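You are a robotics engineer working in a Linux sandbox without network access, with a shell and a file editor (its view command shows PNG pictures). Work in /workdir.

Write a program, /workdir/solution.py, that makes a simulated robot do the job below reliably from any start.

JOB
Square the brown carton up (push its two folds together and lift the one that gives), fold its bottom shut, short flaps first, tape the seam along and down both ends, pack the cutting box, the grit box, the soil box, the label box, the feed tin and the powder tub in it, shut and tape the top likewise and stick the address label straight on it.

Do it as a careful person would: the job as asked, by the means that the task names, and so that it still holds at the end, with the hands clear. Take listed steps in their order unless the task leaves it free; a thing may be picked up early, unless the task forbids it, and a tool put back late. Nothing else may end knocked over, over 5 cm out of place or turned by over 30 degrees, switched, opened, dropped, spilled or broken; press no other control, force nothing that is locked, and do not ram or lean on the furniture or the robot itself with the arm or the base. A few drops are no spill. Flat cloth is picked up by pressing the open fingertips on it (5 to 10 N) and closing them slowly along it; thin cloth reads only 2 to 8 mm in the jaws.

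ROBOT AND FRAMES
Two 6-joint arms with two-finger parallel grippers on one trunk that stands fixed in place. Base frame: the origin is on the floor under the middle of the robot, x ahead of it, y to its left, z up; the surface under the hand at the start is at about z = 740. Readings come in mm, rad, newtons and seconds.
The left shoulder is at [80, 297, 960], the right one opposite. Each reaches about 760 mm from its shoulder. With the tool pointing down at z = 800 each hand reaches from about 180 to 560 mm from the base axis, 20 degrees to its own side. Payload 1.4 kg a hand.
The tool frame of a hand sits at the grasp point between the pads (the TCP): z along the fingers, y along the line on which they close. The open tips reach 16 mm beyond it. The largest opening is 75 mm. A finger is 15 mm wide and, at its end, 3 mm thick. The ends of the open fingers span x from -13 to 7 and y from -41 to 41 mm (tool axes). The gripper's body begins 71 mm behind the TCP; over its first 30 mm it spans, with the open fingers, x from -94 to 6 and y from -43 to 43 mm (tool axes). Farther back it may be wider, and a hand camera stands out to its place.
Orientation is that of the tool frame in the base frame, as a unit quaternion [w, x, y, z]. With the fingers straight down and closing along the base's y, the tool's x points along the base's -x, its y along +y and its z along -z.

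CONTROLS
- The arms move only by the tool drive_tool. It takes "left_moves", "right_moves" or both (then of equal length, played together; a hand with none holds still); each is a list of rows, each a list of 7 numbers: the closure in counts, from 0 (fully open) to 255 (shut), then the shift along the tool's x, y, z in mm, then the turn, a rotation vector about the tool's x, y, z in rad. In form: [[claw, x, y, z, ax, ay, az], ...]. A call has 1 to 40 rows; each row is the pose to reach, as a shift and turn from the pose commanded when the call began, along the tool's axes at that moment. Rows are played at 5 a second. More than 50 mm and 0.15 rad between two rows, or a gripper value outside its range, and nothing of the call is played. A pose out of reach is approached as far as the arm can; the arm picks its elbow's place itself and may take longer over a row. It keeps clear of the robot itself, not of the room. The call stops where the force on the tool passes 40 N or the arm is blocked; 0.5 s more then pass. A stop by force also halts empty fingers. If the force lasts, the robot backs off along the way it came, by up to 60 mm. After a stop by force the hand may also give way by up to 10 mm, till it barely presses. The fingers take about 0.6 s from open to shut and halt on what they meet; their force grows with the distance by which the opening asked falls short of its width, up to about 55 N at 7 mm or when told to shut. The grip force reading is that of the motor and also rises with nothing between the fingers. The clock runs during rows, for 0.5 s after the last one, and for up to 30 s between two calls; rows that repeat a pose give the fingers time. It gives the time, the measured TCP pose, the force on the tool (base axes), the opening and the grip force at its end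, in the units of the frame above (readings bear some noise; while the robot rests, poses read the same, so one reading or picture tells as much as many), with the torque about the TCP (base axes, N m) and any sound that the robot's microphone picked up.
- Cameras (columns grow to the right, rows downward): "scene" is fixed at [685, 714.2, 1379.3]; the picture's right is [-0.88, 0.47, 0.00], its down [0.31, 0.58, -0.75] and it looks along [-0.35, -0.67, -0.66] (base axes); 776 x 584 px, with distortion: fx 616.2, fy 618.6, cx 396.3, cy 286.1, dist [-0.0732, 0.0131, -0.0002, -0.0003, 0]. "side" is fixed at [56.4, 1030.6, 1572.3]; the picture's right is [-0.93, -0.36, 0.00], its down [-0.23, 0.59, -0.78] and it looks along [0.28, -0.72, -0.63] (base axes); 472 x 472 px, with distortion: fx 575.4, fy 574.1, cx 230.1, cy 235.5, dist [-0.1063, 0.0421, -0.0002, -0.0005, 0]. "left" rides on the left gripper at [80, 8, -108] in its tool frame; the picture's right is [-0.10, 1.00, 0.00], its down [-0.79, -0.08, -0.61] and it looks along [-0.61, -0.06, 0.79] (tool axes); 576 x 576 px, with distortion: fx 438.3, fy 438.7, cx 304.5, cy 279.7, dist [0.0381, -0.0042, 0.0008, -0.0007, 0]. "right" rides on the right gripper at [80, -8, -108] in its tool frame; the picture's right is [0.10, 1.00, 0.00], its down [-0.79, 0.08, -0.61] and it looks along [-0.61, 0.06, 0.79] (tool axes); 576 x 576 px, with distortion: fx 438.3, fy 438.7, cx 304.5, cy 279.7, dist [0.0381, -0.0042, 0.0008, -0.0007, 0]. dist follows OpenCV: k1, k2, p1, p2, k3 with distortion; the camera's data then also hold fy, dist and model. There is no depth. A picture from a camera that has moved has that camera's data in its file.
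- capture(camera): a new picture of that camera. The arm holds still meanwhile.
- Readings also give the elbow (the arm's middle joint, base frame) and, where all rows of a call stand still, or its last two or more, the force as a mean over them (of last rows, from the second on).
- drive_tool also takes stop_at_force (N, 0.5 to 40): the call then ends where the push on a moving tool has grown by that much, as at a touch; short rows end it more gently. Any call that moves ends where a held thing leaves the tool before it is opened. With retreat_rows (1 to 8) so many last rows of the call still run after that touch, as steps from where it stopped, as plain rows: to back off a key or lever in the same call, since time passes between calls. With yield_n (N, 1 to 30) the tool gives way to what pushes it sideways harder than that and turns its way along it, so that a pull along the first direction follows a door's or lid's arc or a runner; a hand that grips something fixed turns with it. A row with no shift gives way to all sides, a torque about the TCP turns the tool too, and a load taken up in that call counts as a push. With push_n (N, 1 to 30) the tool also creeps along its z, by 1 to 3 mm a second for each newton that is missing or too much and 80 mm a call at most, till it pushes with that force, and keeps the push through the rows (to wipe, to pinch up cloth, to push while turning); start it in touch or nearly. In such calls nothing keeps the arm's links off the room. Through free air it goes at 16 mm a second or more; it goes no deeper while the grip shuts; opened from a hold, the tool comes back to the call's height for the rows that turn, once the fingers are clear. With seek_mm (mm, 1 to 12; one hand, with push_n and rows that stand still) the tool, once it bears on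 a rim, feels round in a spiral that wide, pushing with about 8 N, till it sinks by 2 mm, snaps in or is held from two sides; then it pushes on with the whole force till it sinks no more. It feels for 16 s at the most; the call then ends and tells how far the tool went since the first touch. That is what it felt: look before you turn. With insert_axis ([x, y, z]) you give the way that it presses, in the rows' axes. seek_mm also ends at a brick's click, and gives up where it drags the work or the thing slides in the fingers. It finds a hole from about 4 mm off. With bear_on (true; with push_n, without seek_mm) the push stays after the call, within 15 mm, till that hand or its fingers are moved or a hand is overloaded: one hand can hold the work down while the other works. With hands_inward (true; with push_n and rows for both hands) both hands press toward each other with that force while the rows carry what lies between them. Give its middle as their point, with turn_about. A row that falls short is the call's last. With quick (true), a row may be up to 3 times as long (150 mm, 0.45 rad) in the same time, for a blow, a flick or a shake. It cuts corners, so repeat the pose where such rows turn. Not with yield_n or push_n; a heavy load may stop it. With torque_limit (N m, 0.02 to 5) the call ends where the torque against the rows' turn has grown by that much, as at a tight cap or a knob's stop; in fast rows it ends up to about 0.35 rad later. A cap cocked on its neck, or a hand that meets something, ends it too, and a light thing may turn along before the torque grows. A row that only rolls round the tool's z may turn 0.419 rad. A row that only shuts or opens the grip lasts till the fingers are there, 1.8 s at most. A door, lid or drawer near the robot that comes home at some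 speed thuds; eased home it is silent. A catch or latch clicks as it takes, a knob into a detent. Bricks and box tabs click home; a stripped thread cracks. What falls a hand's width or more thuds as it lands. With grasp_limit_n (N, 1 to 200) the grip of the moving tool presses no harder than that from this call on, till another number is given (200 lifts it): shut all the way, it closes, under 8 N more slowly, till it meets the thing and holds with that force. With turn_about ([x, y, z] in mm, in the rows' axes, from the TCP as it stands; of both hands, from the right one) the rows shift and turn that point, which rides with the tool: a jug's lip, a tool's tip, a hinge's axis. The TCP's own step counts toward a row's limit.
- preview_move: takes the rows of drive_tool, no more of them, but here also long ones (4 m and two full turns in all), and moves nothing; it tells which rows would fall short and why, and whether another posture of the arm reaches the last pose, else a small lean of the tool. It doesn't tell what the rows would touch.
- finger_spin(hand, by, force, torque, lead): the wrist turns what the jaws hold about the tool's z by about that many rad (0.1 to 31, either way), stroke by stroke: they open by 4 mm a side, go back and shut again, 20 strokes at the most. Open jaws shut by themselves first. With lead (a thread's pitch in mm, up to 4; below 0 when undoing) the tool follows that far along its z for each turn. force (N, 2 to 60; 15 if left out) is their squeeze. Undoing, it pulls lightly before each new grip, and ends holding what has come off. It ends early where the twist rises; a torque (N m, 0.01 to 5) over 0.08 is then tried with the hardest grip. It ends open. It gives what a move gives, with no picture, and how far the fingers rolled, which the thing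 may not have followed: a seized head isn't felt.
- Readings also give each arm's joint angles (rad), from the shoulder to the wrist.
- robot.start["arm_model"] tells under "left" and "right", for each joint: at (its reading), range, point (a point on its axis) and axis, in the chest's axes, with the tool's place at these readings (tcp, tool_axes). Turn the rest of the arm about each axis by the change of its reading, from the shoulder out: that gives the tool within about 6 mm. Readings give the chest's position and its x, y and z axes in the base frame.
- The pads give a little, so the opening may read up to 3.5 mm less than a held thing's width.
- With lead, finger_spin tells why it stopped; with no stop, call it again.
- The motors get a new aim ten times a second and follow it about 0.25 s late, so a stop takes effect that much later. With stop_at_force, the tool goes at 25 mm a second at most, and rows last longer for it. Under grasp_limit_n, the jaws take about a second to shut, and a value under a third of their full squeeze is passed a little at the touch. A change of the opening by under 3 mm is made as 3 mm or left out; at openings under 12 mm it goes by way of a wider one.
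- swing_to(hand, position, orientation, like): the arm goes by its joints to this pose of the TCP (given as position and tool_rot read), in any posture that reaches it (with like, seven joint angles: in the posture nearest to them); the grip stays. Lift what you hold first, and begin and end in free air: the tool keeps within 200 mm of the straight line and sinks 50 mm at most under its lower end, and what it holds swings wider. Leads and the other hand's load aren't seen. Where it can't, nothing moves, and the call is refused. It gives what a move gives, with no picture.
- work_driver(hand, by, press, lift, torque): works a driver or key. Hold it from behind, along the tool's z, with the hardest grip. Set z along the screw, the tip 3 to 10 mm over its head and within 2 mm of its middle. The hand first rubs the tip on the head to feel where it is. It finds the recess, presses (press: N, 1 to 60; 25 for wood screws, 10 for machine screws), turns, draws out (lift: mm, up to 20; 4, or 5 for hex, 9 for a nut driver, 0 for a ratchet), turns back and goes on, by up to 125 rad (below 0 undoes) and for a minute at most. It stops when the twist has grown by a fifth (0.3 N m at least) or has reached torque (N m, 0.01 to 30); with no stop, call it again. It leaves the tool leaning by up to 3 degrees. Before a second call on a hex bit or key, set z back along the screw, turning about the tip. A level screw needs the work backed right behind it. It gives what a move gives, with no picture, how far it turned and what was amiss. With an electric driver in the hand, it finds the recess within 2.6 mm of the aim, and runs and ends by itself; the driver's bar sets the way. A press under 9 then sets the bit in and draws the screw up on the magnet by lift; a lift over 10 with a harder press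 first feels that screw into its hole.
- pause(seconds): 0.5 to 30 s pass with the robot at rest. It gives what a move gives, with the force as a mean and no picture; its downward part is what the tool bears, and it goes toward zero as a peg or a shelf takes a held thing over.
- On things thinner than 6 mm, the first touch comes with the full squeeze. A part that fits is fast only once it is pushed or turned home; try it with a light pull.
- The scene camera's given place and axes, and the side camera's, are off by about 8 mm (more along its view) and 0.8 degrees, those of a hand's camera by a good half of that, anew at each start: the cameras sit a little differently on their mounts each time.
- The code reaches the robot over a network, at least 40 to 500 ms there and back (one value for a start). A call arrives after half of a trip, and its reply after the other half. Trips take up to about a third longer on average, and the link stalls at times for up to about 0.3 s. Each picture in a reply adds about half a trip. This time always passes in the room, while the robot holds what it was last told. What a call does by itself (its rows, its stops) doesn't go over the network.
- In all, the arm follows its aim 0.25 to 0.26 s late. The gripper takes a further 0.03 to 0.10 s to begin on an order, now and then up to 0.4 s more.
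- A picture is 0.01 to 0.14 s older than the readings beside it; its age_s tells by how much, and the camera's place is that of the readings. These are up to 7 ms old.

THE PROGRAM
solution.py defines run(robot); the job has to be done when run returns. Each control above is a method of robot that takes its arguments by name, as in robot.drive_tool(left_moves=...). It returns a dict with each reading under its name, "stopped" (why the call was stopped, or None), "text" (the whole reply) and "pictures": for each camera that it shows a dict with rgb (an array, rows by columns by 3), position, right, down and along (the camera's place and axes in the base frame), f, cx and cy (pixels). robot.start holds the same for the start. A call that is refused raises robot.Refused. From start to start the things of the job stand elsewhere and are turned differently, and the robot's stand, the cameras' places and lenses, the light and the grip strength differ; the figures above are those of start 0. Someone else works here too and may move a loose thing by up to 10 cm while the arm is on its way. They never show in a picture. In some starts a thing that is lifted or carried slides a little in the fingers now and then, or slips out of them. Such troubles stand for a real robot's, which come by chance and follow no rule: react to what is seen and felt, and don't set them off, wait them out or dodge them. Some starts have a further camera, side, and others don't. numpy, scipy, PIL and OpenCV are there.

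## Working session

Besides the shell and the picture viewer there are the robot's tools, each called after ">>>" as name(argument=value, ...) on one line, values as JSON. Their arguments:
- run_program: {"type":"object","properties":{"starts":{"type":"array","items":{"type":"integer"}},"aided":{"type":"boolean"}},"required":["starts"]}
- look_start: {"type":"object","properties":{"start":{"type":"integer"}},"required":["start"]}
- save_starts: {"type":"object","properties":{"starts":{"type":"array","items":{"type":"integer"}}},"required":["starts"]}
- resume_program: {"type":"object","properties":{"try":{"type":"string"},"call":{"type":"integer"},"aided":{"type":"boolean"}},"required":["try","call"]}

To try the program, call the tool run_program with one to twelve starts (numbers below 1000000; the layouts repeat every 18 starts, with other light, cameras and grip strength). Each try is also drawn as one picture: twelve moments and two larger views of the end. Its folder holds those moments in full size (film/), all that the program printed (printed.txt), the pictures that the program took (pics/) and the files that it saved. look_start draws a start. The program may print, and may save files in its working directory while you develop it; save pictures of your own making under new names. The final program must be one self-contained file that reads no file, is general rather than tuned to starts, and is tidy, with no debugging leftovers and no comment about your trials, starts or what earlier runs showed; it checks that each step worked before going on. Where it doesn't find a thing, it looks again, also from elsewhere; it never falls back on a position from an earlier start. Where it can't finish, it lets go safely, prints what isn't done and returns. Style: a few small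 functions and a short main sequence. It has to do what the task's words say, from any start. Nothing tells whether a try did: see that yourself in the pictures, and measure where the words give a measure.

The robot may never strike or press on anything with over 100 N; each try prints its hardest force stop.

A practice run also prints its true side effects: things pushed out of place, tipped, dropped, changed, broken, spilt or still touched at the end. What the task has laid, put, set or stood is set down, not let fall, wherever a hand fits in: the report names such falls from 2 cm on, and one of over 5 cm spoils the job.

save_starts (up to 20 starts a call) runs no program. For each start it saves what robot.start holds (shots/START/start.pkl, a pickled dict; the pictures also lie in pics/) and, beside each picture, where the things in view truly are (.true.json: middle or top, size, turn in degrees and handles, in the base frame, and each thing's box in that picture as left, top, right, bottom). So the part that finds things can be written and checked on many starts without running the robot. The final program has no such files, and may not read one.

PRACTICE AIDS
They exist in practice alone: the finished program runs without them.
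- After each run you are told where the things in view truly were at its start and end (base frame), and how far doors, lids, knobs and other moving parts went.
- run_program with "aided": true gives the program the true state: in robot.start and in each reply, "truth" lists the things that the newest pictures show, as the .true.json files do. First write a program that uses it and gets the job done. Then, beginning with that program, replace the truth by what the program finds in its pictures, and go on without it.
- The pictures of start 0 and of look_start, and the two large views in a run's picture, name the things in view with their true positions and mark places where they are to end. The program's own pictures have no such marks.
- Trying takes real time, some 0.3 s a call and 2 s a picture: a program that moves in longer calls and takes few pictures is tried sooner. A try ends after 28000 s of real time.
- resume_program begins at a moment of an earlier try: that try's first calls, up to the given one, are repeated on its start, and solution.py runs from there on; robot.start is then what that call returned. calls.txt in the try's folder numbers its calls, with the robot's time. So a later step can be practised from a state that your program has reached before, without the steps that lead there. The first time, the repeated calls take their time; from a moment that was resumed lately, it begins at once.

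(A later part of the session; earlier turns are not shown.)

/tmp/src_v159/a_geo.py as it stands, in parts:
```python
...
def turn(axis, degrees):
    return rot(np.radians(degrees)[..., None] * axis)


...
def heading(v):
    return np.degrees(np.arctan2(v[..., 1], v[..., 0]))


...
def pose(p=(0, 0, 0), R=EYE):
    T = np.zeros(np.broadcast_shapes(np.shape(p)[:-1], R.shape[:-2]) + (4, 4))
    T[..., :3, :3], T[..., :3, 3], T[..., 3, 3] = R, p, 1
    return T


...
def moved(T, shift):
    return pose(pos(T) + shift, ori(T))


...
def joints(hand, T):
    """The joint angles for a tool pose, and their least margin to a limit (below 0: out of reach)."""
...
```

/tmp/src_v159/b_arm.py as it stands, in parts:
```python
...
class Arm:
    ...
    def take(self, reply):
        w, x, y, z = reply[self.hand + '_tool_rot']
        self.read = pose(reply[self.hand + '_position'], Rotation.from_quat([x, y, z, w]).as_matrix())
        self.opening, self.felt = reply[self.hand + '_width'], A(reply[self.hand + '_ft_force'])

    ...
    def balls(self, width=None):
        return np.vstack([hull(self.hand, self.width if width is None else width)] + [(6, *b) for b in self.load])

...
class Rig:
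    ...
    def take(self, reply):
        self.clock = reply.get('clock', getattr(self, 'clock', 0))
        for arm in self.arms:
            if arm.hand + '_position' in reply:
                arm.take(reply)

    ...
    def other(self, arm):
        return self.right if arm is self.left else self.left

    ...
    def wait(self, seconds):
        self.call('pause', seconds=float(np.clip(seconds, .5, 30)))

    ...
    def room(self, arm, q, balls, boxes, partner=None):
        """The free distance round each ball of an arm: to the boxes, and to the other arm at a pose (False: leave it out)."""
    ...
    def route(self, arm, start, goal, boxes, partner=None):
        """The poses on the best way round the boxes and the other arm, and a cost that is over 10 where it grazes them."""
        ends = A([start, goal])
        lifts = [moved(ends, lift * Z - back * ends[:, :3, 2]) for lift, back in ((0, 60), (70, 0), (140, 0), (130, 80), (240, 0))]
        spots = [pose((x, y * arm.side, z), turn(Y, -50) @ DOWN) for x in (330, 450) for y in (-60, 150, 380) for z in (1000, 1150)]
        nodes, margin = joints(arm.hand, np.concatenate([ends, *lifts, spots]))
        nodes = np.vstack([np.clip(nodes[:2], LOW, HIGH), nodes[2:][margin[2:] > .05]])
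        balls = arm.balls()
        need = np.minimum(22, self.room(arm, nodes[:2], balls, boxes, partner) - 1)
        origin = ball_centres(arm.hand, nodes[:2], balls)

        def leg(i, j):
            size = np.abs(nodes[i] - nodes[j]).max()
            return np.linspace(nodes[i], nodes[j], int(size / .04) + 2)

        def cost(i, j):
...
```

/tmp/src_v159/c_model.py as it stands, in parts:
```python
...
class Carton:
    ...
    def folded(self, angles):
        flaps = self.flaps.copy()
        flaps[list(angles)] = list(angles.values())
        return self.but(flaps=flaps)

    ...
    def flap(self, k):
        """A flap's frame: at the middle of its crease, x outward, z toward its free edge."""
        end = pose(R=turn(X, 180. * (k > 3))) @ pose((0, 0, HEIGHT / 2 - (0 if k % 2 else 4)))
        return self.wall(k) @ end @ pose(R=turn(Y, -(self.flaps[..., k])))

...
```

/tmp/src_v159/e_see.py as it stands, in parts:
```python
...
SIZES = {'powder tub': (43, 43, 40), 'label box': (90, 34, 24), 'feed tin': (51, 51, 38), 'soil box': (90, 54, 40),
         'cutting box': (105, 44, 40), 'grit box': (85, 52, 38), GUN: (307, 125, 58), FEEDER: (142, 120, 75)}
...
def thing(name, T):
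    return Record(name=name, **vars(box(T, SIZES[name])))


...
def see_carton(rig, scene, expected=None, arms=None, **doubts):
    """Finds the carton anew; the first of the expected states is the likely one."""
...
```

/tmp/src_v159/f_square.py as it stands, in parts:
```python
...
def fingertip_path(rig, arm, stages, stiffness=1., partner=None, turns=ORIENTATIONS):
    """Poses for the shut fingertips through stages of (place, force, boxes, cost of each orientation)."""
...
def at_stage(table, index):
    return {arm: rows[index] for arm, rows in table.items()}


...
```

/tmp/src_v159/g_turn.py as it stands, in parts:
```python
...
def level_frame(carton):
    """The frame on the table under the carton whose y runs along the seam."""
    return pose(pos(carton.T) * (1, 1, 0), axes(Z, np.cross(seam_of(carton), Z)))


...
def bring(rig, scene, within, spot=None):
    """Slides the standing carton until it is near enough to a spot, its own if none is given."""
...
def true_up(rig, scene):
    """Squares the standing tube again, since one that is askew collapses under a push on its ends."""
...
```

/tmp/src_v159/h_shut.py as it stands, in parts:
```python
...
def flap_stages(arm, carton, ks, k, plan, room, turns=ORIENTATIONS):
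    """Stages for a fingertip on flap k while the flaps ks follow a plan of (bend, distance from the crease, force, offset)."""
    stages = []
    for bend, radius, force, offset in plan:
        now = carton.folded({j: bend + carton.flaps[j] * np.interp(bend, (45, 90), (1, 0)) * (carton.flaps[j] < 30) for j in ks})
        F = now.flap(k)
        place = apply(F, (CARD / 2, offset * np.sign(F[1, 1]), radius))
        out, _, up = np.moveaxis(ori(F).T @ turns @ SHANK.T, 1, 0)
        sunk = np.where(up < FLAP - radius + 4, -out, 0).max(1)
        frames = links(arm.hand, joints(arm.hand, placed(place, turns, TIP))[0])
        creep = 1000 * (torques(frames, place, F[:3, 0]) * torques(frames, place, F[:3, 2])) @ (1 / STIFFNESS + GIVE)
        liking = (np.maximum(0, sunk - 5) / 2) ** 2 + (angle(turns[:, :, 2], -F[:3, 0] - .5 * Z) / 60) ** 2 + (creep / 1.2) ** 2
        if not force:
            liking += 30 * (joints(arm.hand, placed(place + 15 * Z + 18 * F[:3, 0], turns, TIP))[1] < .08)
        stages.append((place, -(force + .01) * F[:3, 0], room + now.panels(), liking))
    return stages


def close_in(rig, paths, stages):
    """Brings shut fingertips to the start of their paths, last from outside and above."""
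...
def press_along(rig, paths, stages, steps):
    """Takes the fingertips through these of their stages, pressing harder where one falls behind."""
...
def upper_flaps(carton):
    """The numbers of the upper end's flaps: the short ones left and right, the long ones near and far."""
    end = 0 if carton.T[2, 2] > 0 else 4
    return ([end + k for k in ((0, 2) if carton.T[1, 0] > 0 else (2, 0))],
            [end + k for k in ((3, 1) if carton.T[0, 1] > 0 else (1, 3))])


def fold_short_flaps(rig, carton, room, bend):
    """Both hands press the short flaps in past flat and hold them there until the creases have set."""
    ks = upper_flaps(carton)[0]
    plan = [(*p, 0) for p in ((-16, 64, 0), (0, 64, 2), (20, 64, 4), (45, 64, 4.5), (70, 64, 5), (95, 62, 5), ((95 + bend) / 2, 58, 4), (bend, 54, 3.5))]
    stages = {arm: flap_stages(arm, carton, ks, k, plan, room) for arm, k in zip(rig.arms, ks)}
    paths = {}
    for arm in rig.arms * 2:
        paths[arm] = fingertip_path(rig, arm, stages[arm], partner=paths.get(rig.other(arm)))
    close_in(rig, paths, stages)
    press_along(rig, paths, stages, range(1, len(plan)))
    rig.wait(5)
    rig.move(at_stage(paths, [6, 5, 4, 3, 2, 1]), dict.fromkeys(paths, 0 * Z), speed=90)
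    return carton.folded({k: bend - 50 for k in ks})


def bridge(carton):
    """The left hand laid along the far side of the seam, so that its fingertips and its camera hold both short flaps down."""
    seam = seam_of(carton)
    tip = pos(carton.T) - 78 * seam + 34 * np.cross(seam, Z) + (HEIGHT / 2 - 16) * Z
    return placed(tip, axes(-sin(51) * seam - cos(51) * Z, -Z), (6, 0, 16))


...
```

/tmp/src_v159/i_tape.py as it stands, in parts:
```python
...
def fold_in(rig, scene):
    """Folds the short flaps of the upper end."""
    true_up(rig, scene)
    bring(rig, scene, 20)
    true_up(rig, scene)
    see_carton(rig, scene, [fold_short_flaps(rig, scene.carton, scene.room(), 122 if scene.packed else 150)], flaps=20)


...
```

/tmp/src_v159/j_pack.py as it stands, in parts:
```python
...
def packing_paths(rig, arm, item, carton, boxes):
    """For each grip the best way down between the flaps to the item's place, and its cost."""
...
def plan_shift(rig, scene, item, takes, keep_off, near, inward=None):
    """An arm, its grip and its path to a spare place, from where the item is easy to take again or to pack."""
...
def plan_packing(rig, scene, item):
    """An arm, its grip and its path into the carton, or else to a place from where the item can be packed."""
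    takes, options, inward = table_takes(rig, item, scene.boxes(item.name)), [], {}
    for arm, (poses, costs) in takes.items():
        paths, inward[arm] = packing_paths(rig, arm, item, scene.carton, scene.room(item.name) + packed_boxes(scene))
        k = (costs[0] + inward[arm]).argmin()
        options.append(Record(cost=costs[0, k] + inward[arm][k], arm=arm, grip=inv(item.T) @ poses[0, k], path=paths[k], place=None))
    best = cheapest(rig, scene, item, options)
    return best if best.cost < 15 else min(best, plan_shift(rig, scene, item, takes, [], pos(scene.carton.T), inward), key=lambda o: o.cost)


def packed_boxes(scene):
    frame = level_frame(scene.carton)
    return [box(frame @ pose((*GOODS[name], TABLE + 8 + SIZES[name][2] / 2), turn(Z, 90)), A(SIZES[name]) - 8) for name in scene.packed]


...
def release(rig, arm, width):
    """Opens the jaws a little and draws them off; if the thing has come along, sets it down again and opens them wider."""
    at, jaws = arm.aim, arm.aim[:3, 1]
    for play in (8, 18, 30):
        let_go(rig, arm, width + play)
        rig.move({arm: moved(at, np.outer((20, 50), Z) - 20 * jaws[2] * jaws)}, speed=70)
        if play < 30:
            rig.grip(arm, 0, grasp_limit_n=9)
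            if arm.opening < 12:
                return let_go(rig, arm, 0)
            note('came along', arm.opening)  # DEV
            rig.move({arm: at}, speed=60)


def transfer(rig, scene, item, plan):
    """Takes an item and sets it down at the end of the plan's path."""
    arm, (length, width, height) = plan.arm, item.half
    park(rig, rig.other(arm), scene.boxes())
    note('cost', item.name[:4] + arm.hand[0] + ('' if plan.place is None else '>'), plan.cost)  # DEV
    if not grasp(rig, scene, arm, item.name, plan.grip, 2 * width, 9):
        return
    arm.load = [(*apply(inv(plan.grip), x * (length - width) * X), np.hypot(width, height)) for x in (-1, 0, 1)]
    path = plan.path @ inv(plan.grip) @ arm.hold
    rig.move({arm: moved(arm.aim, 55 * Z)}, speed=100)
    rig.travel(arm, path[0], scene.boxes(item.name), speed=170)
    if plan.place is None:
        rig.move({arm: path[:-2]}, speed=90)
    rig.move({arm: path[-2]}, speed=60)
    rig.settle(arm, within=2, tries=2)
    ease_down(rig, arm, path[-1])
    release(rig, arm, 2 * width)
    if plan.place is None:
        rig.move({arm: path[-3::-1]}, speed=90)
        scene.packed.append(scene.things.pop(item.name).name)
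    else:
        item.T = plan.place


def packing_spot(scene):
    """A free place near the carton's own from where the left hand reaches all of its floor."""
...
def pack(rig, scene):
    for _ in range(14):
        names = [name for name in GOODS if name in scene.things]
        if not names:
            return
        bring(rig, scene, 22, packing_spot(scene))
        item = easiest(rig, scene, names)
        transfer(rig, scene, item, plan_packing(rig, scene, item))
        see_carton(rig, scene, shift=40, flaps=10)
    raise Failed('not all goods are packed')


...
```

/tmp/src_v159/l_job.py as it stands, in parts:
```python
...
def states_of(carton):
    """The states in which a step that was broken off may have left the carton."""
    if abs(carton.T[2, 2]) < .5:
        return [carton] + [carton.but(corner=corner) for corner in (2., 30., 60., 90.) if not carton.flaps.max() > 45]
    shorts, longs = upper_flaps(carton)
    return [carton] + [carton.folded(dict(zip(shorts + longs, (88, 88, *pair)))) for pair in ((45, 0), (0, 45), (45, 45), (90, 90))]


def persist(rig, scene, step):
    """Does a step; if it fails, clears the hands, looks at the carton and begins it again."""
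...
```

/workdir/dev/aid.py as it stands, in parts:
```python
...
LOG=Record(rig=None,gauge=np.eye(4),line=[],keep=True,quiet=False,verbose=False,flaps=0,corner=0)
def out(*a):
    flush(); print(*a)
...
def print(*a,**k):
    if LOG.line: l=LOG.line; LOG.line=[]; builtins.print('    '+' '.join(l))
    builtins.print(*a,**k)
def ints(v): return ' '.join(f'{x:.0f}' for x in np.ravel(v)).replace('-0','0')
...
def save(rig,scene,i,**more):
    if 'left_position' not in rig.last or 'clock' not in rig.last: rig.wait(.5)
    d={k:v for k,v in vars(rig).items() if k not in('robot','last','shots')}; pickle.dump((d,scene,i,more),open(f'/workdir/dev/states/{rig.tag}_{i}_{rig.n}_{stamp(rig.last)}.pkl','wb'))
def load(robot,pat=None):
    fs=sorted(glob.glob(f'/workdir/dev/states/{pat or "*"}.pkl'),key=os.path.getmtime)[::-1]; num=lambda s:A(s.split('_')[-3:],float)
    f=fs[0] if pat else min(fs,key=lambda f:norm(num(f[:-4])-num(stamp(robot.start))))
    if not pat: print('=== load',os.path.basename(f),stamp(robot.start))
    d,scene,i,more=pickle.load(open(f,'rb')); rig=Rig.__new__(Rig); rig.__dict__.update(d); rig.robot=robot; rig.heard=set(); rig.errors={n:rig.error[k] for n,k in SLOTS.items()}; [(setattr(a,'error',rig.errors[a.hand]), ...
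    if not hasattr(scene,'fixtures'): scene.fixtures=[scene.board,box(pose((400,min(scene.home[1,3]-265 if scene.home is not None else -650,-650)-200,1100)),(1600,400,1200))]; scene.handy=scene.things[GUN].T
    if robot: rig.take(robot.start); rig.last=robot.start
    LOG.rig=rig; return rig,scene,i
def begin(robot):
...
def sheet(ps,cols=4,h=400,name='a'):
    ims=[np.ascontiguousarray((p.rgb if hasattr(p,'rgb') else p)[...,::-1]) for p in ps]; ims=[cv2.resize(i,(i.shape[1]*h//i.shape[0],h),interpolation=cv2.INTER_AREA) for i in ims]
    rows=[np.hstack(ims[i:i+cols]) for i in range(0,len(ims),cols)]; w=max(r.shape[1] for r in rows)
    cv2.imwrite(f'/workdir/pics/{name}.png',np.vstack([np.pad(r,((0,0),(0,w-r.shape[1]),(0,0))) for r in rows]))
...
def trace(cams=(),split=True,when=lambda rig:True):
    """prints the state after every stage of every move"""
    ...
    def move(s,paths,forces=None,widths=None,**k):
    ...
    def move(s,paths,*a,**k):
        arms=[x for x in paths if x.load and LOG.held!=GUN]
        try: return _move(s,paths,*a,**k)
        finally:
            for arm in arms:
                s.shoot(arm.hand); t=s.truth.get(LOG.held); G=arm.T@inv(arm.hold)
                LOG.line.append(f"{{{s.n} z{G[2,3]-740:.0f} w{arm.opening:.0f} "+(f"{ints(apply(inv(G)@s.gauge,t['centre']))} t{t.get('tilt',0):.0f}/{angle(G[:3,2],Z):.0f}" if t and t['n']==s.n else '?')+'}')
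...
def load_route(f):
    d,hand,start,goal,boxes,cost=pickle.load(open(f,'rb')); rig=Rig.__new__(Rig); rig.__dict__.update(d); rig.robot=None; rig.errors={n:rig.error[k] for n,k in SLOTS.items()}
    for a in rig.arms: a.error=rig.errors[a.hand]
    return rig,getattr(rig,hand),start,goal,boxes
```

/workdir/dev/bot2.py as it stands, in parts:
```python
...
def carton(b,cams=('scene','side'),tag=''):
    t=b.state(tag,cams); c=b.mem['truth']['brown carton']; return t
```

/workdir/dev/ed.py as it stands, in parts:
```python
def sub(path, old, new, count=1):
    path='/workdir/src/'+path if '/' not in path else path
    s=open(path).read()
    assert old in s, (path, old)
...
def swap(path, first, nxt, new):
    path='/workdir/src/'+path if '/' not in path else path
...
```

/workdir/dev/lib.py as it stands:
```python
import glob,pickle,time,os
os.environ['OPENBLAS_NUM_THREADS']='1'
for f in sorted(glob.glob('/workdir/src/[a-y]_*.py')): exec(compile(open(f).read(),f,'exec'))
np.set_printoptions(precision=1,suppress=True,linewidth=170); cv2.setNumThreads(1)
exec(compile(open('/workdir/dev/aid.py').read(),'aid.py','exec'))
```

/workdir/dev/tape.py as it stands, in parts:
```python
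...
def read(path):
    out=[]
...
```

```bash
cd /workdir/dev; ls states | grep 17-5110; cat > t21.py <<'E'
from lib import *
rig,scene,i=load(None,'17-5110_6_379*')
print(ints(pos(scene.spot)),heading(scene.spot[:3,1]),ints(pos(packing_spot(scene))))
c0=scene.carton; f0=level_frame(c0)
for x,y,h in ((412,-60,138),(400,-40,138),(376,-60,142),(372,-45,135),(383,-49,134),(360,-47,141),(400,-20,138)):
    f=pose((x,y,0),turn(Z,h-90.)); scene.carton=c0.but(T=f@inv(f0)@c0.T,flaps=[90]*4+[0]*4); row=[]
    for name in GOODS:
        scene.packed=[n for n in GOODS if n!=name]
        row.append(name[:5]+' '+'/'.join(f'{packing_paths(rig,arm,scene.things[name],scene.carton,scene.fixtures+packed_boxes(scene))[1].min():.0f}' for arm in rig.arms))
    print(x,y,h,' | '.join(row))
for n in GOODS: print(n,ints(pos(scene.things[n].T)),ints(heading(scene.things[n].T[:3,0])))
E
time python3 t21.py; cat > t22.py <<'E'
from lib import *
ps=[cv2.imread(f'/workdir/runs/159_start53/pics/{n}.png')[...,::-1] for n in ('675_left','678_scene','711_left','715_scene')]
sheet(ps,2,480)
E
python3 t22.py
```

```text
17-5110_0_56_114.40_243.7_240.9.pkl
17-5110_1_76_141.00_244.9_248.9.pkl
17-5110_2_122_231.80_291.1_230.5.pkl
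17-5110_3_144_285.60_269.6_215.1.pkl
17-5110_4_164_339.00_276.8_220.3.pkl
17-5110_5_344_722.10_288.0_501.0.pkl
17-5110_6_379_791.20_252.6_249.3.pkl
17-5110_6_379_791.20_252.7_249.3.pkl
17-5110_7_1174_2269.10_237.9_237.4.pkl
17-5110_7_707_1424.80_234.6_231.7.pkl
402 -60 0 137.99999999993236 392 -50 0
412 -60 138 powde 32/4 | label 11/8 | feed  28/3 | soil  5/33 | cutti 15/27 | grit  28/5
400 -40 138 powde 32/4 | label 11/8 | feed  28/3 | soil  5/33 | cutti 28/26 | grit  28/5
376 -60 142 powde 32/4 | label 10/8 | feed  27/3 | soil  5/34 | cutti 27/26 | grit  28/5
372 -45 135 powde 36/4 | label 13/8 | feed  29/3 | soil  4/32 | cutti 28/26 | grit  29/5
383 -49 134 powde 36/4 | label 13/8 | feed  30/3 | soil  4/32 | cutti 27/25 | grit  29/5
360 -47 141 powde 32/4 | label 11/21 | feed  27/3 | soil  5/34 | cutti 28/24 | grit  28/5
400 -20 138 powde 32/3 | label 12/8 | feed  29/3 | soil  4/33 | cutti 28/28 | grit  28/5
powder tub 507 454 760 0
label box 410 318 752 -52
feed tin 504 341 759 0
soil box 362 433 760 55
cutting box 231 432 760 76
grit box 303 304 759 -98
real	0m4.441s
user	0m4.372s
sys	0m0.064s
```

View /workdir/pics/a.png

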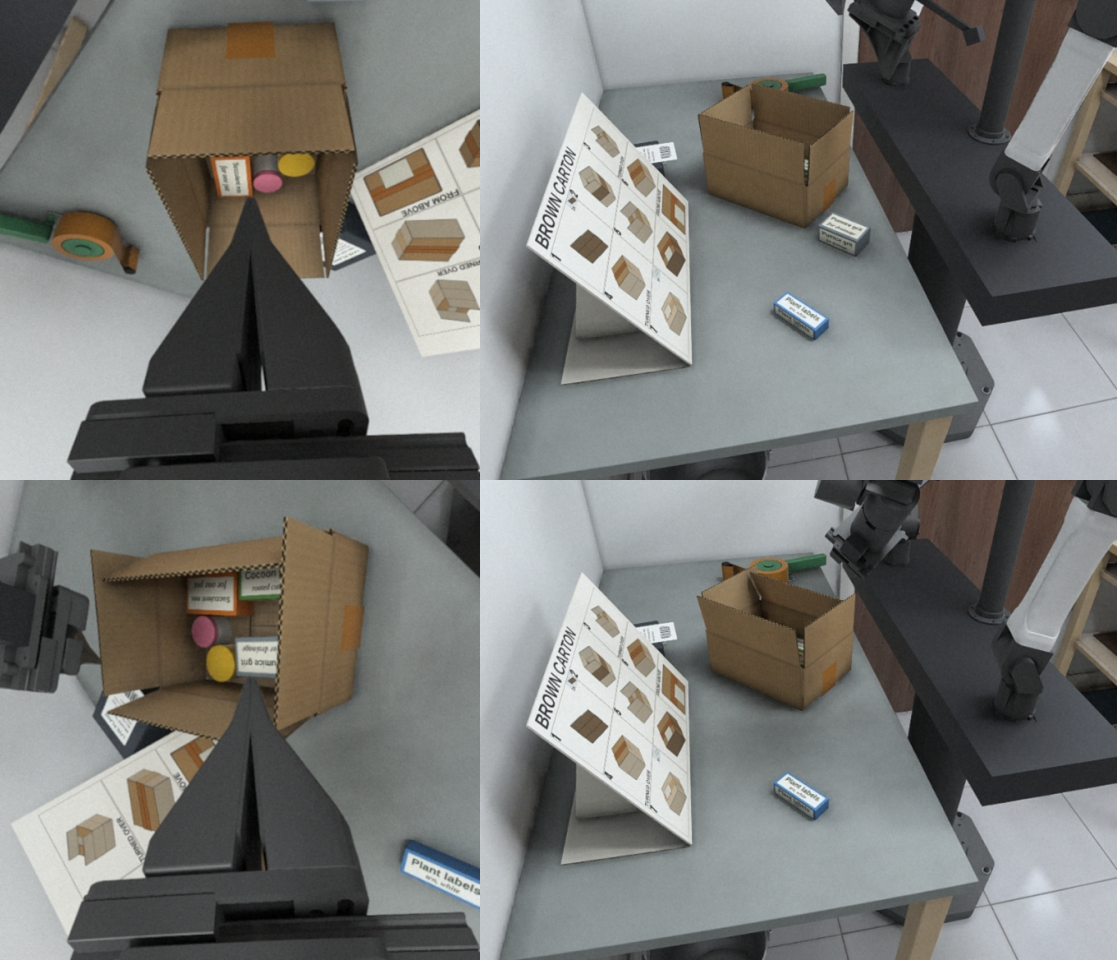

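```bash
cd /workdir/dev; cat > t21.py <<'E'
from lib import *
for pat in ('17-5110_6_379*','15-449_6_*','11-5220_6_*','12-5624_6_*'):
  rig,scene,i=load(None,pat)
  print(pat,ints(pos(scene.spot)),round(heading(scene.spot[:3,1])),ints(pos(packing_spot(scene))),'board',ints(pos(scene.fixtures[0].T)),'corner',scene.carton.corner,'err',ints(np.degrees(rig.left.error[:6])*10),ints(rig.left.error[6:9]))
  c0=scene.carton; f0=level_frame(c0)
  for x,y,h,fix,pk in ((392,-50,138,1,1),(392,-50,138,0,1),(392,-50,138,1,0),(392,-50,138,0,0)):
    f=pose((x,y,0),turn(Z,h-90.)); scene.carton=c0.but(T=f@inv(f0)@c0.T,flaps=[90]*4+[0]*4); row=[]
    for name in GOODS:
        scene.packed=[n for n in GOODS if n!=name and pk]
        row.append(name[:5]+' '+'/'.join(f'{packing_paths(rig,arm,scene.things[name],scene.carton,scene.fixtures*fix+packed_boxes(scene))[1].min():.0f}' for arm in rig.arms))
    print('  fix',fix,'pk',pk,' | '.join(row))
E
time python3 t21.py
```

```text
17-5110_6_379* 402 -60 0 138 392 -50 0 board 681 167 859 corner 91.91275343194533 err -1 -2 7 -39 -12 -20 -15 2 7
  fix 1 pk 1 powde 32/4 | label 11/9 | feed  28/3 | soil  5/33 | cutti 28/25 | grit  28/5
  fix 0 pk 1 powde 32/4 | label 11/9 | feed  28/3 | soil  5/33 | cutti 28/25 | grit  28/5
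  fix 1 pk 0 powde 23/3 | label 6/9 | feed  23/3 | soil  5/30 | cutti 6/25 | grit  28/5
  fix 0 pk 0 powde 23/3 | label 6/9 | feed  23/3 | soil  5/30 | cutti 6/25 | grit  28/5
15-449_6_* 382 -60 0 138 382 -60 0 board 652 18 859 corner 91.94728933189812 err -10 1 3 3 24 -2 0 -5 3
  fix 1 pk 1 powde 8/6 | label 9/8 | feed  5/4 | soil  5/33 | cutti 12/27 | grit  15/5
  fix 0 pk 1 powde 8/6 | label 9/8 | feed  5/4 | soil  5/33 | cutti 12/27 | grit  15/5
  fix 1 pk 0 powde 2/4 | label 6/8 | feed  5/2 | soil  5/30 | cutti 9/27 | grit  15/5
  fix 0 pk 0 powde 2/4 | label 6/8 | feed  5/2 | soil  5/30 | cutti 9/27 | grit  15/5
11-5220_6_* 392 -50 0 138 372 -50 0 board 656 70 859 corner 92.11989646860563 err 4 0 -1 18 -16 12 3 1 1
  fix 1 pk 1 powde 7/9 | label 8/29 | feed  5/10 | soil  9/31 | cutti 12/29 | grit  10/22
  fix 0 pk 1 powde 7/9 | label 8/29 | feed  5/10 | soil  9/31 | cutti 12/29 | grit  10/22
  fix 1 pk 0 powde 2/7 | label 5/29 | feed  2/10 | soil  9/31 | cutti 12/29 | grit  10/22
  fix 0 pk 0 powde 2/7 | label 5/29 | feed  2/10 | soil  9/31 | cutti 12/29 | grit  10/22
12-5624_6_* 412 -60 0 138 382 -60 0 board 753 68 859 corner 91.83812600490478 err 2 0 2 1 -8 -15 -4 1 5
  fix 1 pk 1 powde 12/6 | label 8/25 | feed  9/5 | soil  7/32 | cutti 7/30 | grit  10/8
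  fix 0 pk 1 powde 12/6 | label 8/25 | feed  9/5 | soil  7/32 | cutti 7/30 | grit  10/8
  fix 1 pk 0 powde 4/6 | label 3/25 | feed  3/5 | soil  7/32 | cutti 7/30 | grit  10/8
  fix 0 pk 0 powde 4/6 | label 3/25 | feed  3/5 | soil  7/32 | cutti 7/30 | grit  10/8
real	0m8.577s
user	0m8.486s
sys	0m0.080s
```

```bash
cd /workdir/dev; cat > /tmp/e.py <<'E'
from ed import *
sub('b_arm.py',"""        nodes = np.vstack([np.clip(nodes[:2], LOW, HIGH), nodes[2:][margin[2:] > .05]])
""","""        raised = nodes[:2, None] + np.radians([(0, -10, 0, 0, 0, 0), (0, -24, 0, 0, 0, 0), (0, -20, 14, 0, 0, 0), (0, -40, 20, 0, 0, 0)])
        nodes = np.clip(np.vstack([nodes[:2], nodes[2:][margin[2:] > .05], *raised]), LOW, HIGH)
""")
E
PYTHONPATH=. python3 /tmp/e.py; cat > t21.py <<'E'
from lib import *
for f in sorted(glob.glob('routes/*.pkl')):
    rig,arm,start,goal,boxes=load_route(f); t=time.time()
    path,cost=rig.route(arm,start,goal,boxes)
    q=joints(arm.hand,path)[0]; balls=arm.balls()
    print(f,round(cost,1),len(path),round(time.time()-t,2),ints(rig.room(arm,q,balls,boxes).min(1)[::4]))
    print('    ',' | '.join(ints(p) for p in pos(path)[::8]))
E
python3 t21.py
```

```text
routes/17-5110_1072_right_165.pkl 2.3 101 0.19 11 31 46 48 48 48 48 48 49 49 48 45 43 43 45 45 45 45 45 45 45 45 46 48 49 52
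     274 168 847 | 279 178 1000 | 280 157 1032 | 286 133 1025 | 294 107 1018 | 305 81 1012 | 319 55 1008 | 335 31 1004 | 352 9 1002 | 370 -10 1001 | 387 -26 1001 | 403 -38 1002 | 417 -47 1003
routes/17-5110_419_right_159.pkl 2.6 44 0.14 53 60 63 63 59 54 47 42 39 38 23
     234 -205 1066 | 324 -152 1092 | 408 -80 1100 | 475 3 1091 | 518 86 1069 | 522 91 892
routes/17-5110_428_right_40.pkl 1.6 32 0.07 19 30 39 41 43 45 48 50
     511 87 848 | 516 92 1024 | 506 37 1050 | 484 -36 1023
```

```bash
cd /workdir/dev; sed -n '/^def pointing/,/^def [a-z_]*square/p' ../src/f_square.py | head -70; cat > /tmp/e.py <<'E'
from ed import *
sub('h_shut.py','''    stages = []
    for bend, radius, force, offset in plan:
        now = carton.folded({j: bend + carton.flaps[j] * np.interp(bend, (45, 90), (1, 0)) * (carton.flaps[j] < 30) for j in ks})
        F = now.flap(k)
''','''    stages, outward = [], plan[-1][0] < 0
    for bend, radius, force, offset in plan:
        leans = carton.flaps * np.interp(bend, (-50, -16, 45, 90), (0, 1, 1, 0)) * ((carton.flaps < 30) | outward)
        now = carton.folded({j: bend + leans[j] for j in ks})
        F = now.flap(k) @ pose(R=turn(Z, 180. * outward))
''')
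swap('h_shut.py','def fold_short_flaps','def bridge','''def bend_flaps(rig, carton, room, ks, plan):
    """Each hand presses a flap through a plan and holds it until the crease has set; then the flaps spring part of the way back."""
    stages = {arm: flap_stages(arm, carton, ks, k, [(*p, 0) for p in plan], room) for arm, k in zip(rig.arms, ks)}
    paths = {}
    for arm in rig.arms * 2:
        paths[arm] = fingertip_path(rig, arm, stages[arm], partner=paths.get(rig.other(arm)))
    close_in(rig, paths, stages)
    press_along(rig, paths, stages, range(1, len(plan)))
    rig.wait(5)
    rig.move(at_stage(paths, slice(-2, 0, -1)), dict.fromkeys(paths, 0 * Z), speed=90)
    return carton.folded({k: plan[-1][0] - 50 * np.sign(plan[-1][0]) for k in ks})


def fold_short_flaps(rig, carton, room, bend):
    plan = (-16, 64, 0), (0, 64, 2), (20, 64, 4), (45, 64, 4.5), (70, 64, 5), (95, 62, 5), ((95 + bend) / 2, 58, 4), (bend, 54, 3.5)
    return bend_flaps(rig, carton, room, upper_flaps(carton)[0], plan)


def spread_long_flaps(rig, carton, room):
    plan = (16, 66, 0), (0, 66, 2), (-16, 66, 4), (-36, 68, 5), (-53, 68, 5)
    return bend_flaps(rig, carton, room, upper_flaps(carton)[1][::-1], plan)


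''')
sub('i_tape.py','''    """Folds the short flaps of the upper end."""
    true_up(rig, scene)
    bring(rig, scene, 20)
    true_up(rig, scene)
''','''    """Folds the short flaps of the upper end, after bending back long ones that lean into their way."""
    true_up(rig, scene)
    bring(rig, scene, 20)
    if scene.carton.flaps[upper_flaps(scene.carton)[1]].max() > 9:
        see_carton(rig, scene, [spread_long_flaps(rig, scene.carton, scene.room())], corner=10, flaps=15)
    true_up(rig, scene)
''')
sub('j_pack.py',"    at, jaws = arm.aim, arm.aim[:3, 1]\n","    at, jaws = moved(arm.aim, max(0, arm.T[2, 3] - arm.aim[2, 3] - 4) * Z), arm.aim[:3, 1]\n")
sub('j_pack.py',"    return best if best.cost < 15 else min(best, plan_shift(rig, scene, item, takes, [], pos(scene.carton.T), inward), key=lambda o: o.cost)\n",
"""    if best.cost < 15 + 10 * item.shifts:
        return best
    return min(best, plan_shift(rig, scene, item, takes, [], pos(scene.carton.T), inward), key=lambda plan: plan.cost)
""")
sub('j_pack.py',"        item.T = plan.place\n","        item.T, item.shifts = plan.place, item.shifts + scene.carton.flaps.any()\n")
sub('e_see.py',"Record(name=name, **vars(box(T, SIZES[name])))","Record(name=name, shifts=0, **vars(box(T, SIZES[name])))")
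sub('j_pack.py',"    for _ in range(14):\n","    for _ in range(20):\n")
E
PYTHONPATH=. python3 /tmp/e.py
python3 - <<'E'
s=open('aid.py').read()
s=s.replace("    if robot: rig.take(robot.start); rig.last=robot.start\n","    [t.__dict__.setdefault('shifts',0) for t in scene.things.values()]\n    if robot: rig.take(robot.start); rig.last=robot.start\n")
open('aid.py','w').write(s)
E
cat > exp.py <<'E'
from lib import *
def run(robot):
    rig,scene,i=begin(robot); LOG.verbose=True
    ks=upper_flaps(scene.carton)[1][::-1]
    see_carton(rig,scene,[bend_flaps(rig,scene.carton,scene.room(),ks,((-16,72,0),(0,72,2),(20,72,5),(45,71,6),(75,68,6)))],flaps=20)
    save(rig,scene,i); out('bent @',rig.n)
    trace(('scene',),when=lambda r:any(a.point is TIP and a.width==0 and a.T[2,3]<960 for a in r.arms))
    c=scene.carton
    see_carton(rig, scene, [spread_long_flaps(rig, scene.carton, scene.room())], corner=10, flaps=15)
    out('end',rig.n); sheet(rig.shots[-10:],4,300)
E
rm -f log* ../pics/a.png
```

```text
def pointing(direction, slack):
    return (angle(ORIENTATIONS[:, :, 2], direction) / slack) ** 2


def poking(way, height):
    """How ill each orientation suits a poke at a height, with the fingertips on the table."""
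    edge = times(ORIENTATIONS, leading_edge(ORIENTATIONS, way))
    rise = edge[:, 2] - (ORIENTATIONS[:, 2] @ TIP_CORNERS.T).min(-1)
    behind = edge @ way - (way @ ORIENTATIONS @ A([(x, y, 0) for x in (-17, 6) for y in (-6, 6)]).T).max(-1)
    return ((rise - height) / .7) ** 2 + np.maximum(0, 4 - behind) ** 2


def level_jaws(closing, leans):
    """Orientations that point down, close along the given level directions and lean round them."""
    closing = np.reshape(closing, (-1, 1, 3))
    z = times(rot(np.radians(leans)[:, None] * closing), -Z)
    return np.concatenate([axes(z, np.cross(way * closing, z)).reshape(-1, 3, 3) for way in (1, -1)])


def crowding(frames, points, room, need):
    """How badly points that ride on each of the frames lack free room round them."""
    low = apply(frames[:, None], A(points, float)) * (1, 1, 0) + (TABLE + 20) * Z
    return (np.maximum(0, need - clearance(low, room, table=False).min(1)) / 5) ** 2


def elbow_room(scene, room):
    """A place near the flat carton's own that is handy for the arms and leaves room at its folds."""
    flat, steps = scene.carton, A(list(itertools.product(range(-130, 91, 10), range(-180, 91, 10), range(-12, 33, 4))), float)
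    frames = pose(pos(flat.T) + steps * (1, 1, 0), turn(Z, steps[:, 2]) @ ori(flat.T))
    x, y, yaw = frames[:, 0, 3], frames[:, 1, 3], heading(-frames[:, :3, 2])
    cost = norm(steps / (60, 60, 15)) + (np.maximum(0, np.abs(x - 395) - 25) / 35) ** 2 + (np.maximum(0, np.abs(y + 155) - 20) / 18) ** 2
    cost += (np.maximum(0, np.abs(yaw + 3) - 5) / 6) ** 2 + (np.maximum(0, 85 - scene.on_table(pos(frames))) / 8) ** 2
    edge = rim(A([205, 137]))[:, [0, 2, 1]]
    best = np.argsort(cost)[:1500]
    cost, frames = cost[best], frames[best]
    cost += crowding(frames, edge, room, 16) + crowding(between(flat.T, frames, np.full(len(best), .5)), edge, room, 4)
    cost += crowding(frames, [(a, 0, b) for a in (-225, 225) for b in (-30, 0, 30)], room, 28)
    return flat.but(T=frames[cost.argmin()])


def drag(rig, flat, goal, room):
    """Slides the flat carton with two spread fingertips on its middle."""
    arm, boxes = rig.right, room + flat.panels()
    frames = between(flat.T, goal.T, (0, .5, 1))
    turns = level_jaws(times(turn(Z, np.arange(-60, 61, 20)), flat.T[:3, 0] * (1, 1, 0)), np.arange(-30, 31, 10))
    paths = frames[:, None] @ inv(flat.T) @ placed(pos(flat.T) * (1, 1, 0) + (TABLE + 13) * Z, turns, TIP)
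    costs = sum(rig.strain(arm, T, room, -10 * Z, 70, point=TIP) for T in paths) + (angle(turns[:, :, 2], -Z) / 30) ** 2
    path = paths[:, costs.argmin()]
    arm.width, arm.point = 70, TIP
    rig.travel(arm, moved(path[0], 25 * Z), boxes)
    pull = 4 * unit(pos(goal.T) - pos(flat.T)) - 10 * Z
    rig.move({arm: path[[0, 0, 1, 2, 2]]}, {arm: [0 * Z, -10 * Z, pull, pull, 0 * Z]}, speed=50)
    rig.move({arm: moved(path[2], 40 * Z)})


JAWS = 58.


def pocket(carton):
    """The right hand's pose at the right fold: one pad behind it and, once it has risen, the other fingertip on the upper wall."""
    across, corner = carton.T[:3, 0], carton.corner
    lean = np.interp(corner, (45, 80), (18, 25))
    drop = np.interp(corner, (6, 22), (9, JAWS * sin(lean)))
    back = np.tan(np.radians(min(lean, 90 - corner)))
    tip = folds(carton)[1] + (CARD - drop) * Z + (CARD * sin(corner) - drop * back) * across
    return placed(tip, axes(-sin(lean) * across - cos(lean) * Z, np.cross(across, Z)), (-1, -JAWS / 2, 16))


def touch_table(rig, paths):
    """Lowers the fingertips from just over the table until they bear on it; tells how far below their aims that was."""
```

>>> resume_program(try="159_start48", call=133, aided=true)

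```text
start 48: the program ran to its end; ended at 319 s after 27 calls; force stops 0; side effects: none; picture: runs/161_start48/film.png
truly, at the start (base frame, mm): brown carton middle [425.0, -35.0, 742.0], turned -90.0 degrees; cutting box middle [314.0, 261.0, 760.0], turned -176.0 degrees; brown carton inside top [380.0, -35.0, 828.0], turned -90.0 degrees; grit box middle [474.0, 246.0, 759.0], turned 12.0 degrees; soil box middle [460.0, 351.0, 760.0], turned -116.0 degrees; label box middle [349.0, 157.0, 752.0], turned 29.0 degrees; feed tin middle [294.0, 351.0, 759.0], turned 139.0 degrees; powder tub middle [589.0, 201.0, 760.0], turned -7.0 degrees; address label middle [650.0, -260.0, 815.0], turned -90.0 degrees; brown carton front bottom flap middle [331.0, -35.0, 742.0], turned to 0.0 degrees (shut 90.0, open 0.0); brown carton left bottom flap middle [335.0, 0.0, 749.0], turned to 0.0 degrees (shut 90.0, open 0.0); brown carton back bottom flap middle [331.0, -205.0, 752.0], turned to 0.0 degrees (shut 90.0, open 0.0); brown carton left wall middle [425.0, 0.0, 749.0], turned to 2.0 degrees (shut 90.0, open 0.0); brown carton right bottom flap middle [335.0, -240.0, 745.0], turned to -0.0 degrees (shut 90.0, open 0.0); brown carton back wall middle [425.0, -205.0, 752.0], turned to 178.0 degrees (shut 90.0, open 0.0); brown carton right wall middle [425.0, -240.0, 745.0], turned to 2.0 degrees (shut 90.0, open 0.0)
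truly, at the end (base frame, mm): brown carton middle [329.0, -18.0, 876.0], turned -24.0 degrees; cutting box middle [314.0, 261.0, 760.0], turned -176.0 degrees; brown carton inside top [364.0, 61.0, 921.0], turned -24.0 degrees; grit box middle [474.0, 246.0, 759.0], turned 12.0 degrees; soil box middle [460.0, 351.0, 760.0], turned -116.0 degrees; label box middle [349.0, 157.0, 752.0], turned 29.0 degrees; feed tin middle [294.0, 351.0, 759.0], turned 139.0 degrees; powder tub middle [589.0, 201.0, 760.0], turned -7.0 degrees; address label middle [650.0, -260.0, 815.0], turned -90.0 degrees; brown carton left bottom flap middle [301.0, 59.0, 966.0], turned to 5.2 degrees (shut 90.0, open 0.0); brown carton front bottom flap middle [328.0, -19.0, 970.0], turned to -2.2 degrees (shut 90.0, open 0.0); brown carton back bottom flap middle [491.0, 41.0, 970.0], turned to -0.4 degrees (shut 90.0, open 0.0); brown carton left wall middle [300.0, 63.0, 876.0], turned to 43.3 degrees (shut 90.0, open 0.0); brown carton right bottom flap middle [519.0, -39.0, 966.0], turned to 1.0 degrees (shut 90.0, open 0.0); brown carton back wall middle [491.0, 41.0, 876.0], turned to 136.7 degrees (shut 90.0, open 0.0); brown carton left top flap middle [300.0, 63.0, 787.0], turned to -0.0 degrees (shut 90.0, open 0.0)
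truly, parts that move: brown carton front bottom flap turns from 90 (shut) to 0 (open) degrees: 0 at the start, -3.2 to 1.9 on the way, -2.2 at the end; brown carton left bottom flap turns from 90 (shut) to 0 (open) degrees: 0 at the start, 0 to 23.3 on the way, 5.2 at the end; brown carton back bottom flap turns from 90 (shut) to 0 (open) degrees: 0 at the start, -0.4 to 5 on the way, -0.4 at the end; brown carton left wall turns from 90 (shut) to 0 (open) degrees: 2 at the start, 2 to 100.6 on the way, 43.3 at the end; brown carton right bottom flap turns from 90 (shut) to 0 (open) degrees: -0 at the start, -1.8 to 6.4 on the way, 1 at the end; brown carton back wall turns from 90 (shut) to 0 (open) degrees: 178 at the start, 45 to 178 on the way, 136.7 at the end; brown carton right wall turns from 90 (shut) to 0 (open) degrees: 2 at the start, 2 to 135 on the way, 43.3 at the end; brown carton back top flap turns from 90 (shut) to 0 (open) degrees: 0 at the start, -0.4 to 0 on the way, -0.4 at the end
```

```bash
cd /workdir; cat dev/log* | cut -c1-300
```

```text
=== load 12-5624_3_133_242.80_280.2_232.5.pkl 242.80_280.0_232.4
    tip:1 tip:1 tip:1 tip:1 routel:0 router:0 routel:0 router:0
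  c148 at 400 11 h156 k43 f[1 0 5 -2 0 0 0 0] | guess 12 -73 0 r18 | seen -60 -57 0 r42 k44 f[-18 36 4 14] q23/4
  c148 at 400 11 h156 k43 f[1 0 5 -2 0 0 0 0] | guess 12 -73 0 r18 | seen -61 -58 0 r43 k44 f[-13 41 2 13] q23/4
  c148 at 400 11 h156 k43 f[1 0 5 -2 0 0 0 0] | guess 12 -73 0 r18 | seen -50 -51 0 r36 k38 f[-7 19 4 12] q22/4
    routel:0 router:0
  c154 at 400 11 h156 k43 f[1 0 5 -2 0 0 0 0] | guess 12 -73 0 r18 | seen -37 47 0 r0 k42 f[-12 31 1 20] q32/8
  c154 at 400 11 h156 k43 f[1 0 5 -2 0 0 0 0] | guess 12 -73 0 r18 | seen 72 65 0 r47 k48 f[-1 20 11 27] q30/8
  c154 at 400 11 h156 k43 f[1 0 5 -2 0 0 0 0] | guess 12 -73 0 r18 | seen -48 51 0 r0 k50 f[20 30 2 35] q26/8
    routel:0 router:0
  c160 at 400 11 h156 k43 f[1 0 5 -2 0 0 0 0] | guess 12 -73 0 r18 | seen -39 48 0 r0 k44 f[-12 31 2 21] q28/12
  c160 at 400 11 h156 k43 f[1 0 5 -2 0 0 0 0] | guess 12 -73 0 r18 | seen -41 49 0 r0 k46 f[0 32 2 2] q29/12
  c160 at 400 11 h156 k43 f[1 0 5 -2 0 0 0 0] | guess 12 -73 0 r18 | seen 48 17 0 r26 k48 f[5 30 17 47] q22/12
Traceback (most recent call last):
  File "solution.py", line 7, in run
    exp.run(robot)
    ~~~~~~~^^^^^^^
  File "/workdir/dev/exp.py", line 5, in run
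    see_carton(rig,scene,[bend_flaps(rig,scene.carton,scene.room(),ks,((-16,72,0),(0,72,2),(20,72,5),(45,71,6),(75,68,6)))],flaps=20)
    ~~~~~~~~~~^^^^^^^^^^^^^^^^^^^^^^^^^^^^^^^^^^^^^^^^^^^^^^^^^^^^^^^^^^^^^^^^^^^^^^^^^^^^^^^^^^^^^^^^^^^^^^^^^^^^^^^^^^^^^^^^^^^^^^^
  File "/workdir/src/e_see.py", line 251, in see_carton
    scene.carton = seek(rig, scene, 'carton', pos(scene.carton.T), finder, arms=arms)
                   ~~~~^^^^^^^^^^^^^^^^^^^^^^^^^^^^^^^^^^^^^^^^^^^^^^^^^^^^^^^^^^^^^^
  File "/workdir/src/e_see.py", line 225, in seek
    raise Failed(f'the {what} is not seen')
lib.Failed: the carton is not seen
```

```bash
cd /workdir/dev; cat > /tmp/e.py <<'E'
from ed import *
sub('l_job.py','''    return [carton] + [carton.folded(dict(zip(shorts + longs, (88, 88, *pair)))) for pair in ((45, 0), (0, 45), (45, 45), (90, 90))]
''','''    shut = [carton.folded(dict(zip(shorts + longs, (88, 88, *pair)))) for pair in ((45, 0), (0, 45), (45, 45), (90, 90))]
    askew = [carton.but(corner=corner, flaps=(0,) * 8) for corner in (25., 45., 65., 90., 120.) if carton.T[2, 2] > 0]
    return [carton] + shut + askew
''')
E
PYTHONPATH=. python3 /tmp/e.py
cat > exp.py <<'E'
from lib import *
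def run(robot):
    rig,scene,i=begin(robot)
    ks=upper_flaps(scene.carton)[1][::-1]; first=[1]
    def step(rig,scene):
        if first.pop() if first else 0:
            see_carton(rig,scene,[bend_flaps(rig,scene.carton,scene.room(),ks,((-16,72,0),(0,72,2),(20,72,5),(45,71,6),(75,68,6)))],flaps=20)
        fold_in(rig,scene)
    persist(rig,scene,step); out('end',rig.n)
E
rm -f log* ../pics/a.png
```

```text
(no output)
```

>>> resume_program(try="159_start48", call=133, aided=true)

```text
start 48: the program ran to its end; ended at 635 s after 150 calls; force stops 0; side effects: none; picture: runs/162_start48/film.png
truly, at the start (base frame, mm): brown carton middle [425.0, -35.0, 742.0], turned -90.0 degrees; cutting box middle [314.0, 261.0, 760.0], turned -176.0 degrees; brown carton inside top [380.0, -35.0, 828.0], turned -90.0 degrees; grit box middle [474.0, 246.0, 759.0], turned 12.0 degrees; soil box middle [460.0, 351.0, 760.0], turned -116.0 degrees; label box middle [349.0, 157.0, 752.0], turned 29.0 degrees; feed tin middle [294.0, 351.0, 759.0], turned 139.0 degrees; powder tub middle [589.0, 201.0, 760.0], turned -7.0 degrees; address label middle [650.0, -260.0, 815.0], turned -90.0 degrees; brown carton front bottom flap middle [331.0, -35.0, 742.0], turned to 0.0 degrees (shut 90.0, open 0.0); brown carton left bottom flap middle [335.0, 0.0, 749.0], turned to 0.0 degrees (shut 90.0, open 0.0); brown carton back bottom flap middle [331.0, -205.0, 752.0], turned to 0.0 degrees (shut 90.0, open 0.0); brown carton left wall middle [425.0, 0.0, 749.0], turned to 2.0 degrees (shut 90.0, open 0.0); brown carton right bottom flap middle [335.0, -240.0, 745.0], turned to -0.0 degrees (shut 90.0, open 0.0); brown carton back wall middle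 [425.0, -205.0, 752.0], turned to 178.0 degrees (shut 90.0, open 0.0); brown carton right wall middle [425.0, -240.0, 745.0], turned to 2.0 degrees (shut 90.0, open 0.0)
truly, at the end (base frame, mm): brown carton middle [308.0, -210.0, 876.0], turned 11.0 degrees; cutting box middle [314.0, 261.0, 760.0], turned -176.0 degrees; brown carton inside top [292.0, -125.0, 921.0], turned 11.0 degrees; grit box middle [474.0, 246.0, 759.0], turned 12.0 degrees; soil box middle [460.0, 351.0, 760.0], turned -116.0 degrees; label box middle [349.0, 157.0, 752.0], turned 29.0 degrees; feed tin middle [294.0, 351.0, 759.0], turned 139.0 degrees; powder tub middle [589.0, 201.0, 760.0], turned -7.0 degrees; address label middle [650.0, -260.0, 815.0], turned -90.0 degrees; brown carton front bottom flap middle [308.0, -212.0, 970.0], turned to -2.4 degrees (shut 90.0, open 0.0); brown carton left bottom flap middle [227.0, -154.0, 966.0], turned to 7.6 degrees (shut 90.0, open 0.0); brown carton back bottom flap middle [375.0, -51.0, 970.0], turned to 0.6 degrees (shut 90.0, open 0.0); brown carton left wall middle [222.0, -152.0, 876.0], turned to 56.0 degrees (shut 90.0, open 0.0); brown carton back wall middle [375.0, -51.0, 876.0], turned to 124.0 degrees (shut 90.0, open 0.0); brown carton right bottom flap middle [460.0, -109.0, 966.0], turned to 0.6 degrees (shut 90.0, open 0.0); brown carton right wall middle [461.0, -109.0, 876.0], turned to 56.0 degrees (shut 90.0, open 0.0)
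truly, parts that move: brown carton front bottom flap turns from 90 (shut) to 0 (open) degrees: 0 at the start, -3.1 to 2 on the way, -2.4 at the end; brown carton left bottom flap turns from 90 (shut) to 0 (open) degrees: 0 at the start, 0 to 10.5 on the way, 7.6 at the end; brown carton back bottom flap turns from 90 (shut) to 0 (open) degrees: 0 at the start, -2.4 to 4.9 on the way, 0.6 at the end; brown carton left wall turns from 90 (shut) to 0 (open) degrees: 2 at the start, 2 to 131.9 on the way, 56 at the end; brown carton right bottom flap turns from 90 (shut) to 0 (open) degrees: -0 at the start, -1.7 to 1.3 on the way, 0.6 at the end; brown carton back wall turns from 90 (shut) to 0 (open) degrees: 178 at the start, 48.1 to 178 on the way, 124 at the end; brown carton right wall turns from 90 (shut) to 0 (open) degrees: 2 at the start, 2 to 131.9 on the way, 56 at the end; brown carton left top flap turns from 90 (shut) to 0 (open) degrees: 0 at the start, 0 to 0 on the way, -0 at the end
```

```bash
cd /workdir; cat dev/log* | cut -c1-300 | grep -v 'q[23][0-9]/'
```

```text
=== load 12-5624_3_133_242.80_280.2_232.5.pkl 242.80_280.0_232.4
  c154 at 376 -105 h150 k41 f[1 -1 5 -2 0 0 0 0] | guess 36 43 0 r12 | seen 37 2 0 r6 k46 f[-3 28 -8 32] q18/8
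Trouble: the carton is not seen
  c168 at 376 -105 h150 k41 f[1 -1 5 -2 0 0 0 0] | guess 36 43 0 r12 | seen 2 0 0 r0 k1 f[2 1 2 1] q70/4
    shear:1(0 30 -40 0) shear:24(0 0 50 180) shear:4(0 60 -30 0) shear:24(0 0 50 180) c184(376 -106 h151 k88 f0 1 8 -1) tip:5
Trouble: the carton is not seen
  c218 at 351 -120 h171 k60 f[0 0 8 -2 0 0 0 0] | guess 61 60 0 r33 | seen 2 0 0 r0 k-0 f[1 1 1 0] q73/4
    shear:1(0 30 -40 0) shear:3(0 60 20 180) shear:2(0 30 -50 0) shear:1(0 60 20 180) c234 tip:11 tip:43
  c248 at 348 -137 h1 k64 f[0 1 8 -2 0 0 0 0] | guess 64 77 0 r43 | seen 4 25 0 r12 k12 f[1 2 1 1] q42/4
    tip:27 tip:40 <251 left hand the arm would meet the robot's body>
  c262 at 354 -114 h177 k57 f[1 1 8 -2 0 0 0 0] | guess 58 54 0 r39 | seen 4 18 0 r9 k9 f[1 2 1 2] q44/4
    tip:10 tip:33
  c275 at 331 -131 h10 k56 f[1 1 8 -2 0 0 0 0] | guess 81 71 0 r52 | seen 2 45 0 r21 k22 f[1 2 1 2] q41/4
  c275 at 331 -131 h10 k56 f[1 1 8 -2 0 0 0 0] | guess 81 71 0 r52 | seen 2 0 0 r0 k-0 f[1 2 1 2] q78/4
    shear:120(0 60 60 0) shear:79(1 -60 10 0) shear:120(0 60 60 0) shear:79(1 -60 10 0)
Trouble: the left arm does not get where it should
    c283(331 -131 h10 k56 f1 1 8 -2) shear:140(0 60 60 0) shear:99(0 60 -10 180) shear:140(0 60 60 0) shear:99(0 60 -10 180)
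Trouble: the left arm does not get where it should
Traceback (most recent call last):
  File "solution.py", line 7, in run
    exp.run(robot)
    ~~~~~~~^^^^^^^
  File "/workdir/dev/exp.py", line 9, in run
    persist(rig,scene,step); out('end',rig.n)
    ~~~~~~~^^^^^^^^^^^^^^^^
  File "/workdir/src/l_job.py", line 42, in persist
    raise Failed(f'"{title(step)}" failed four times')
lib.Failed: "step" failed four times
```

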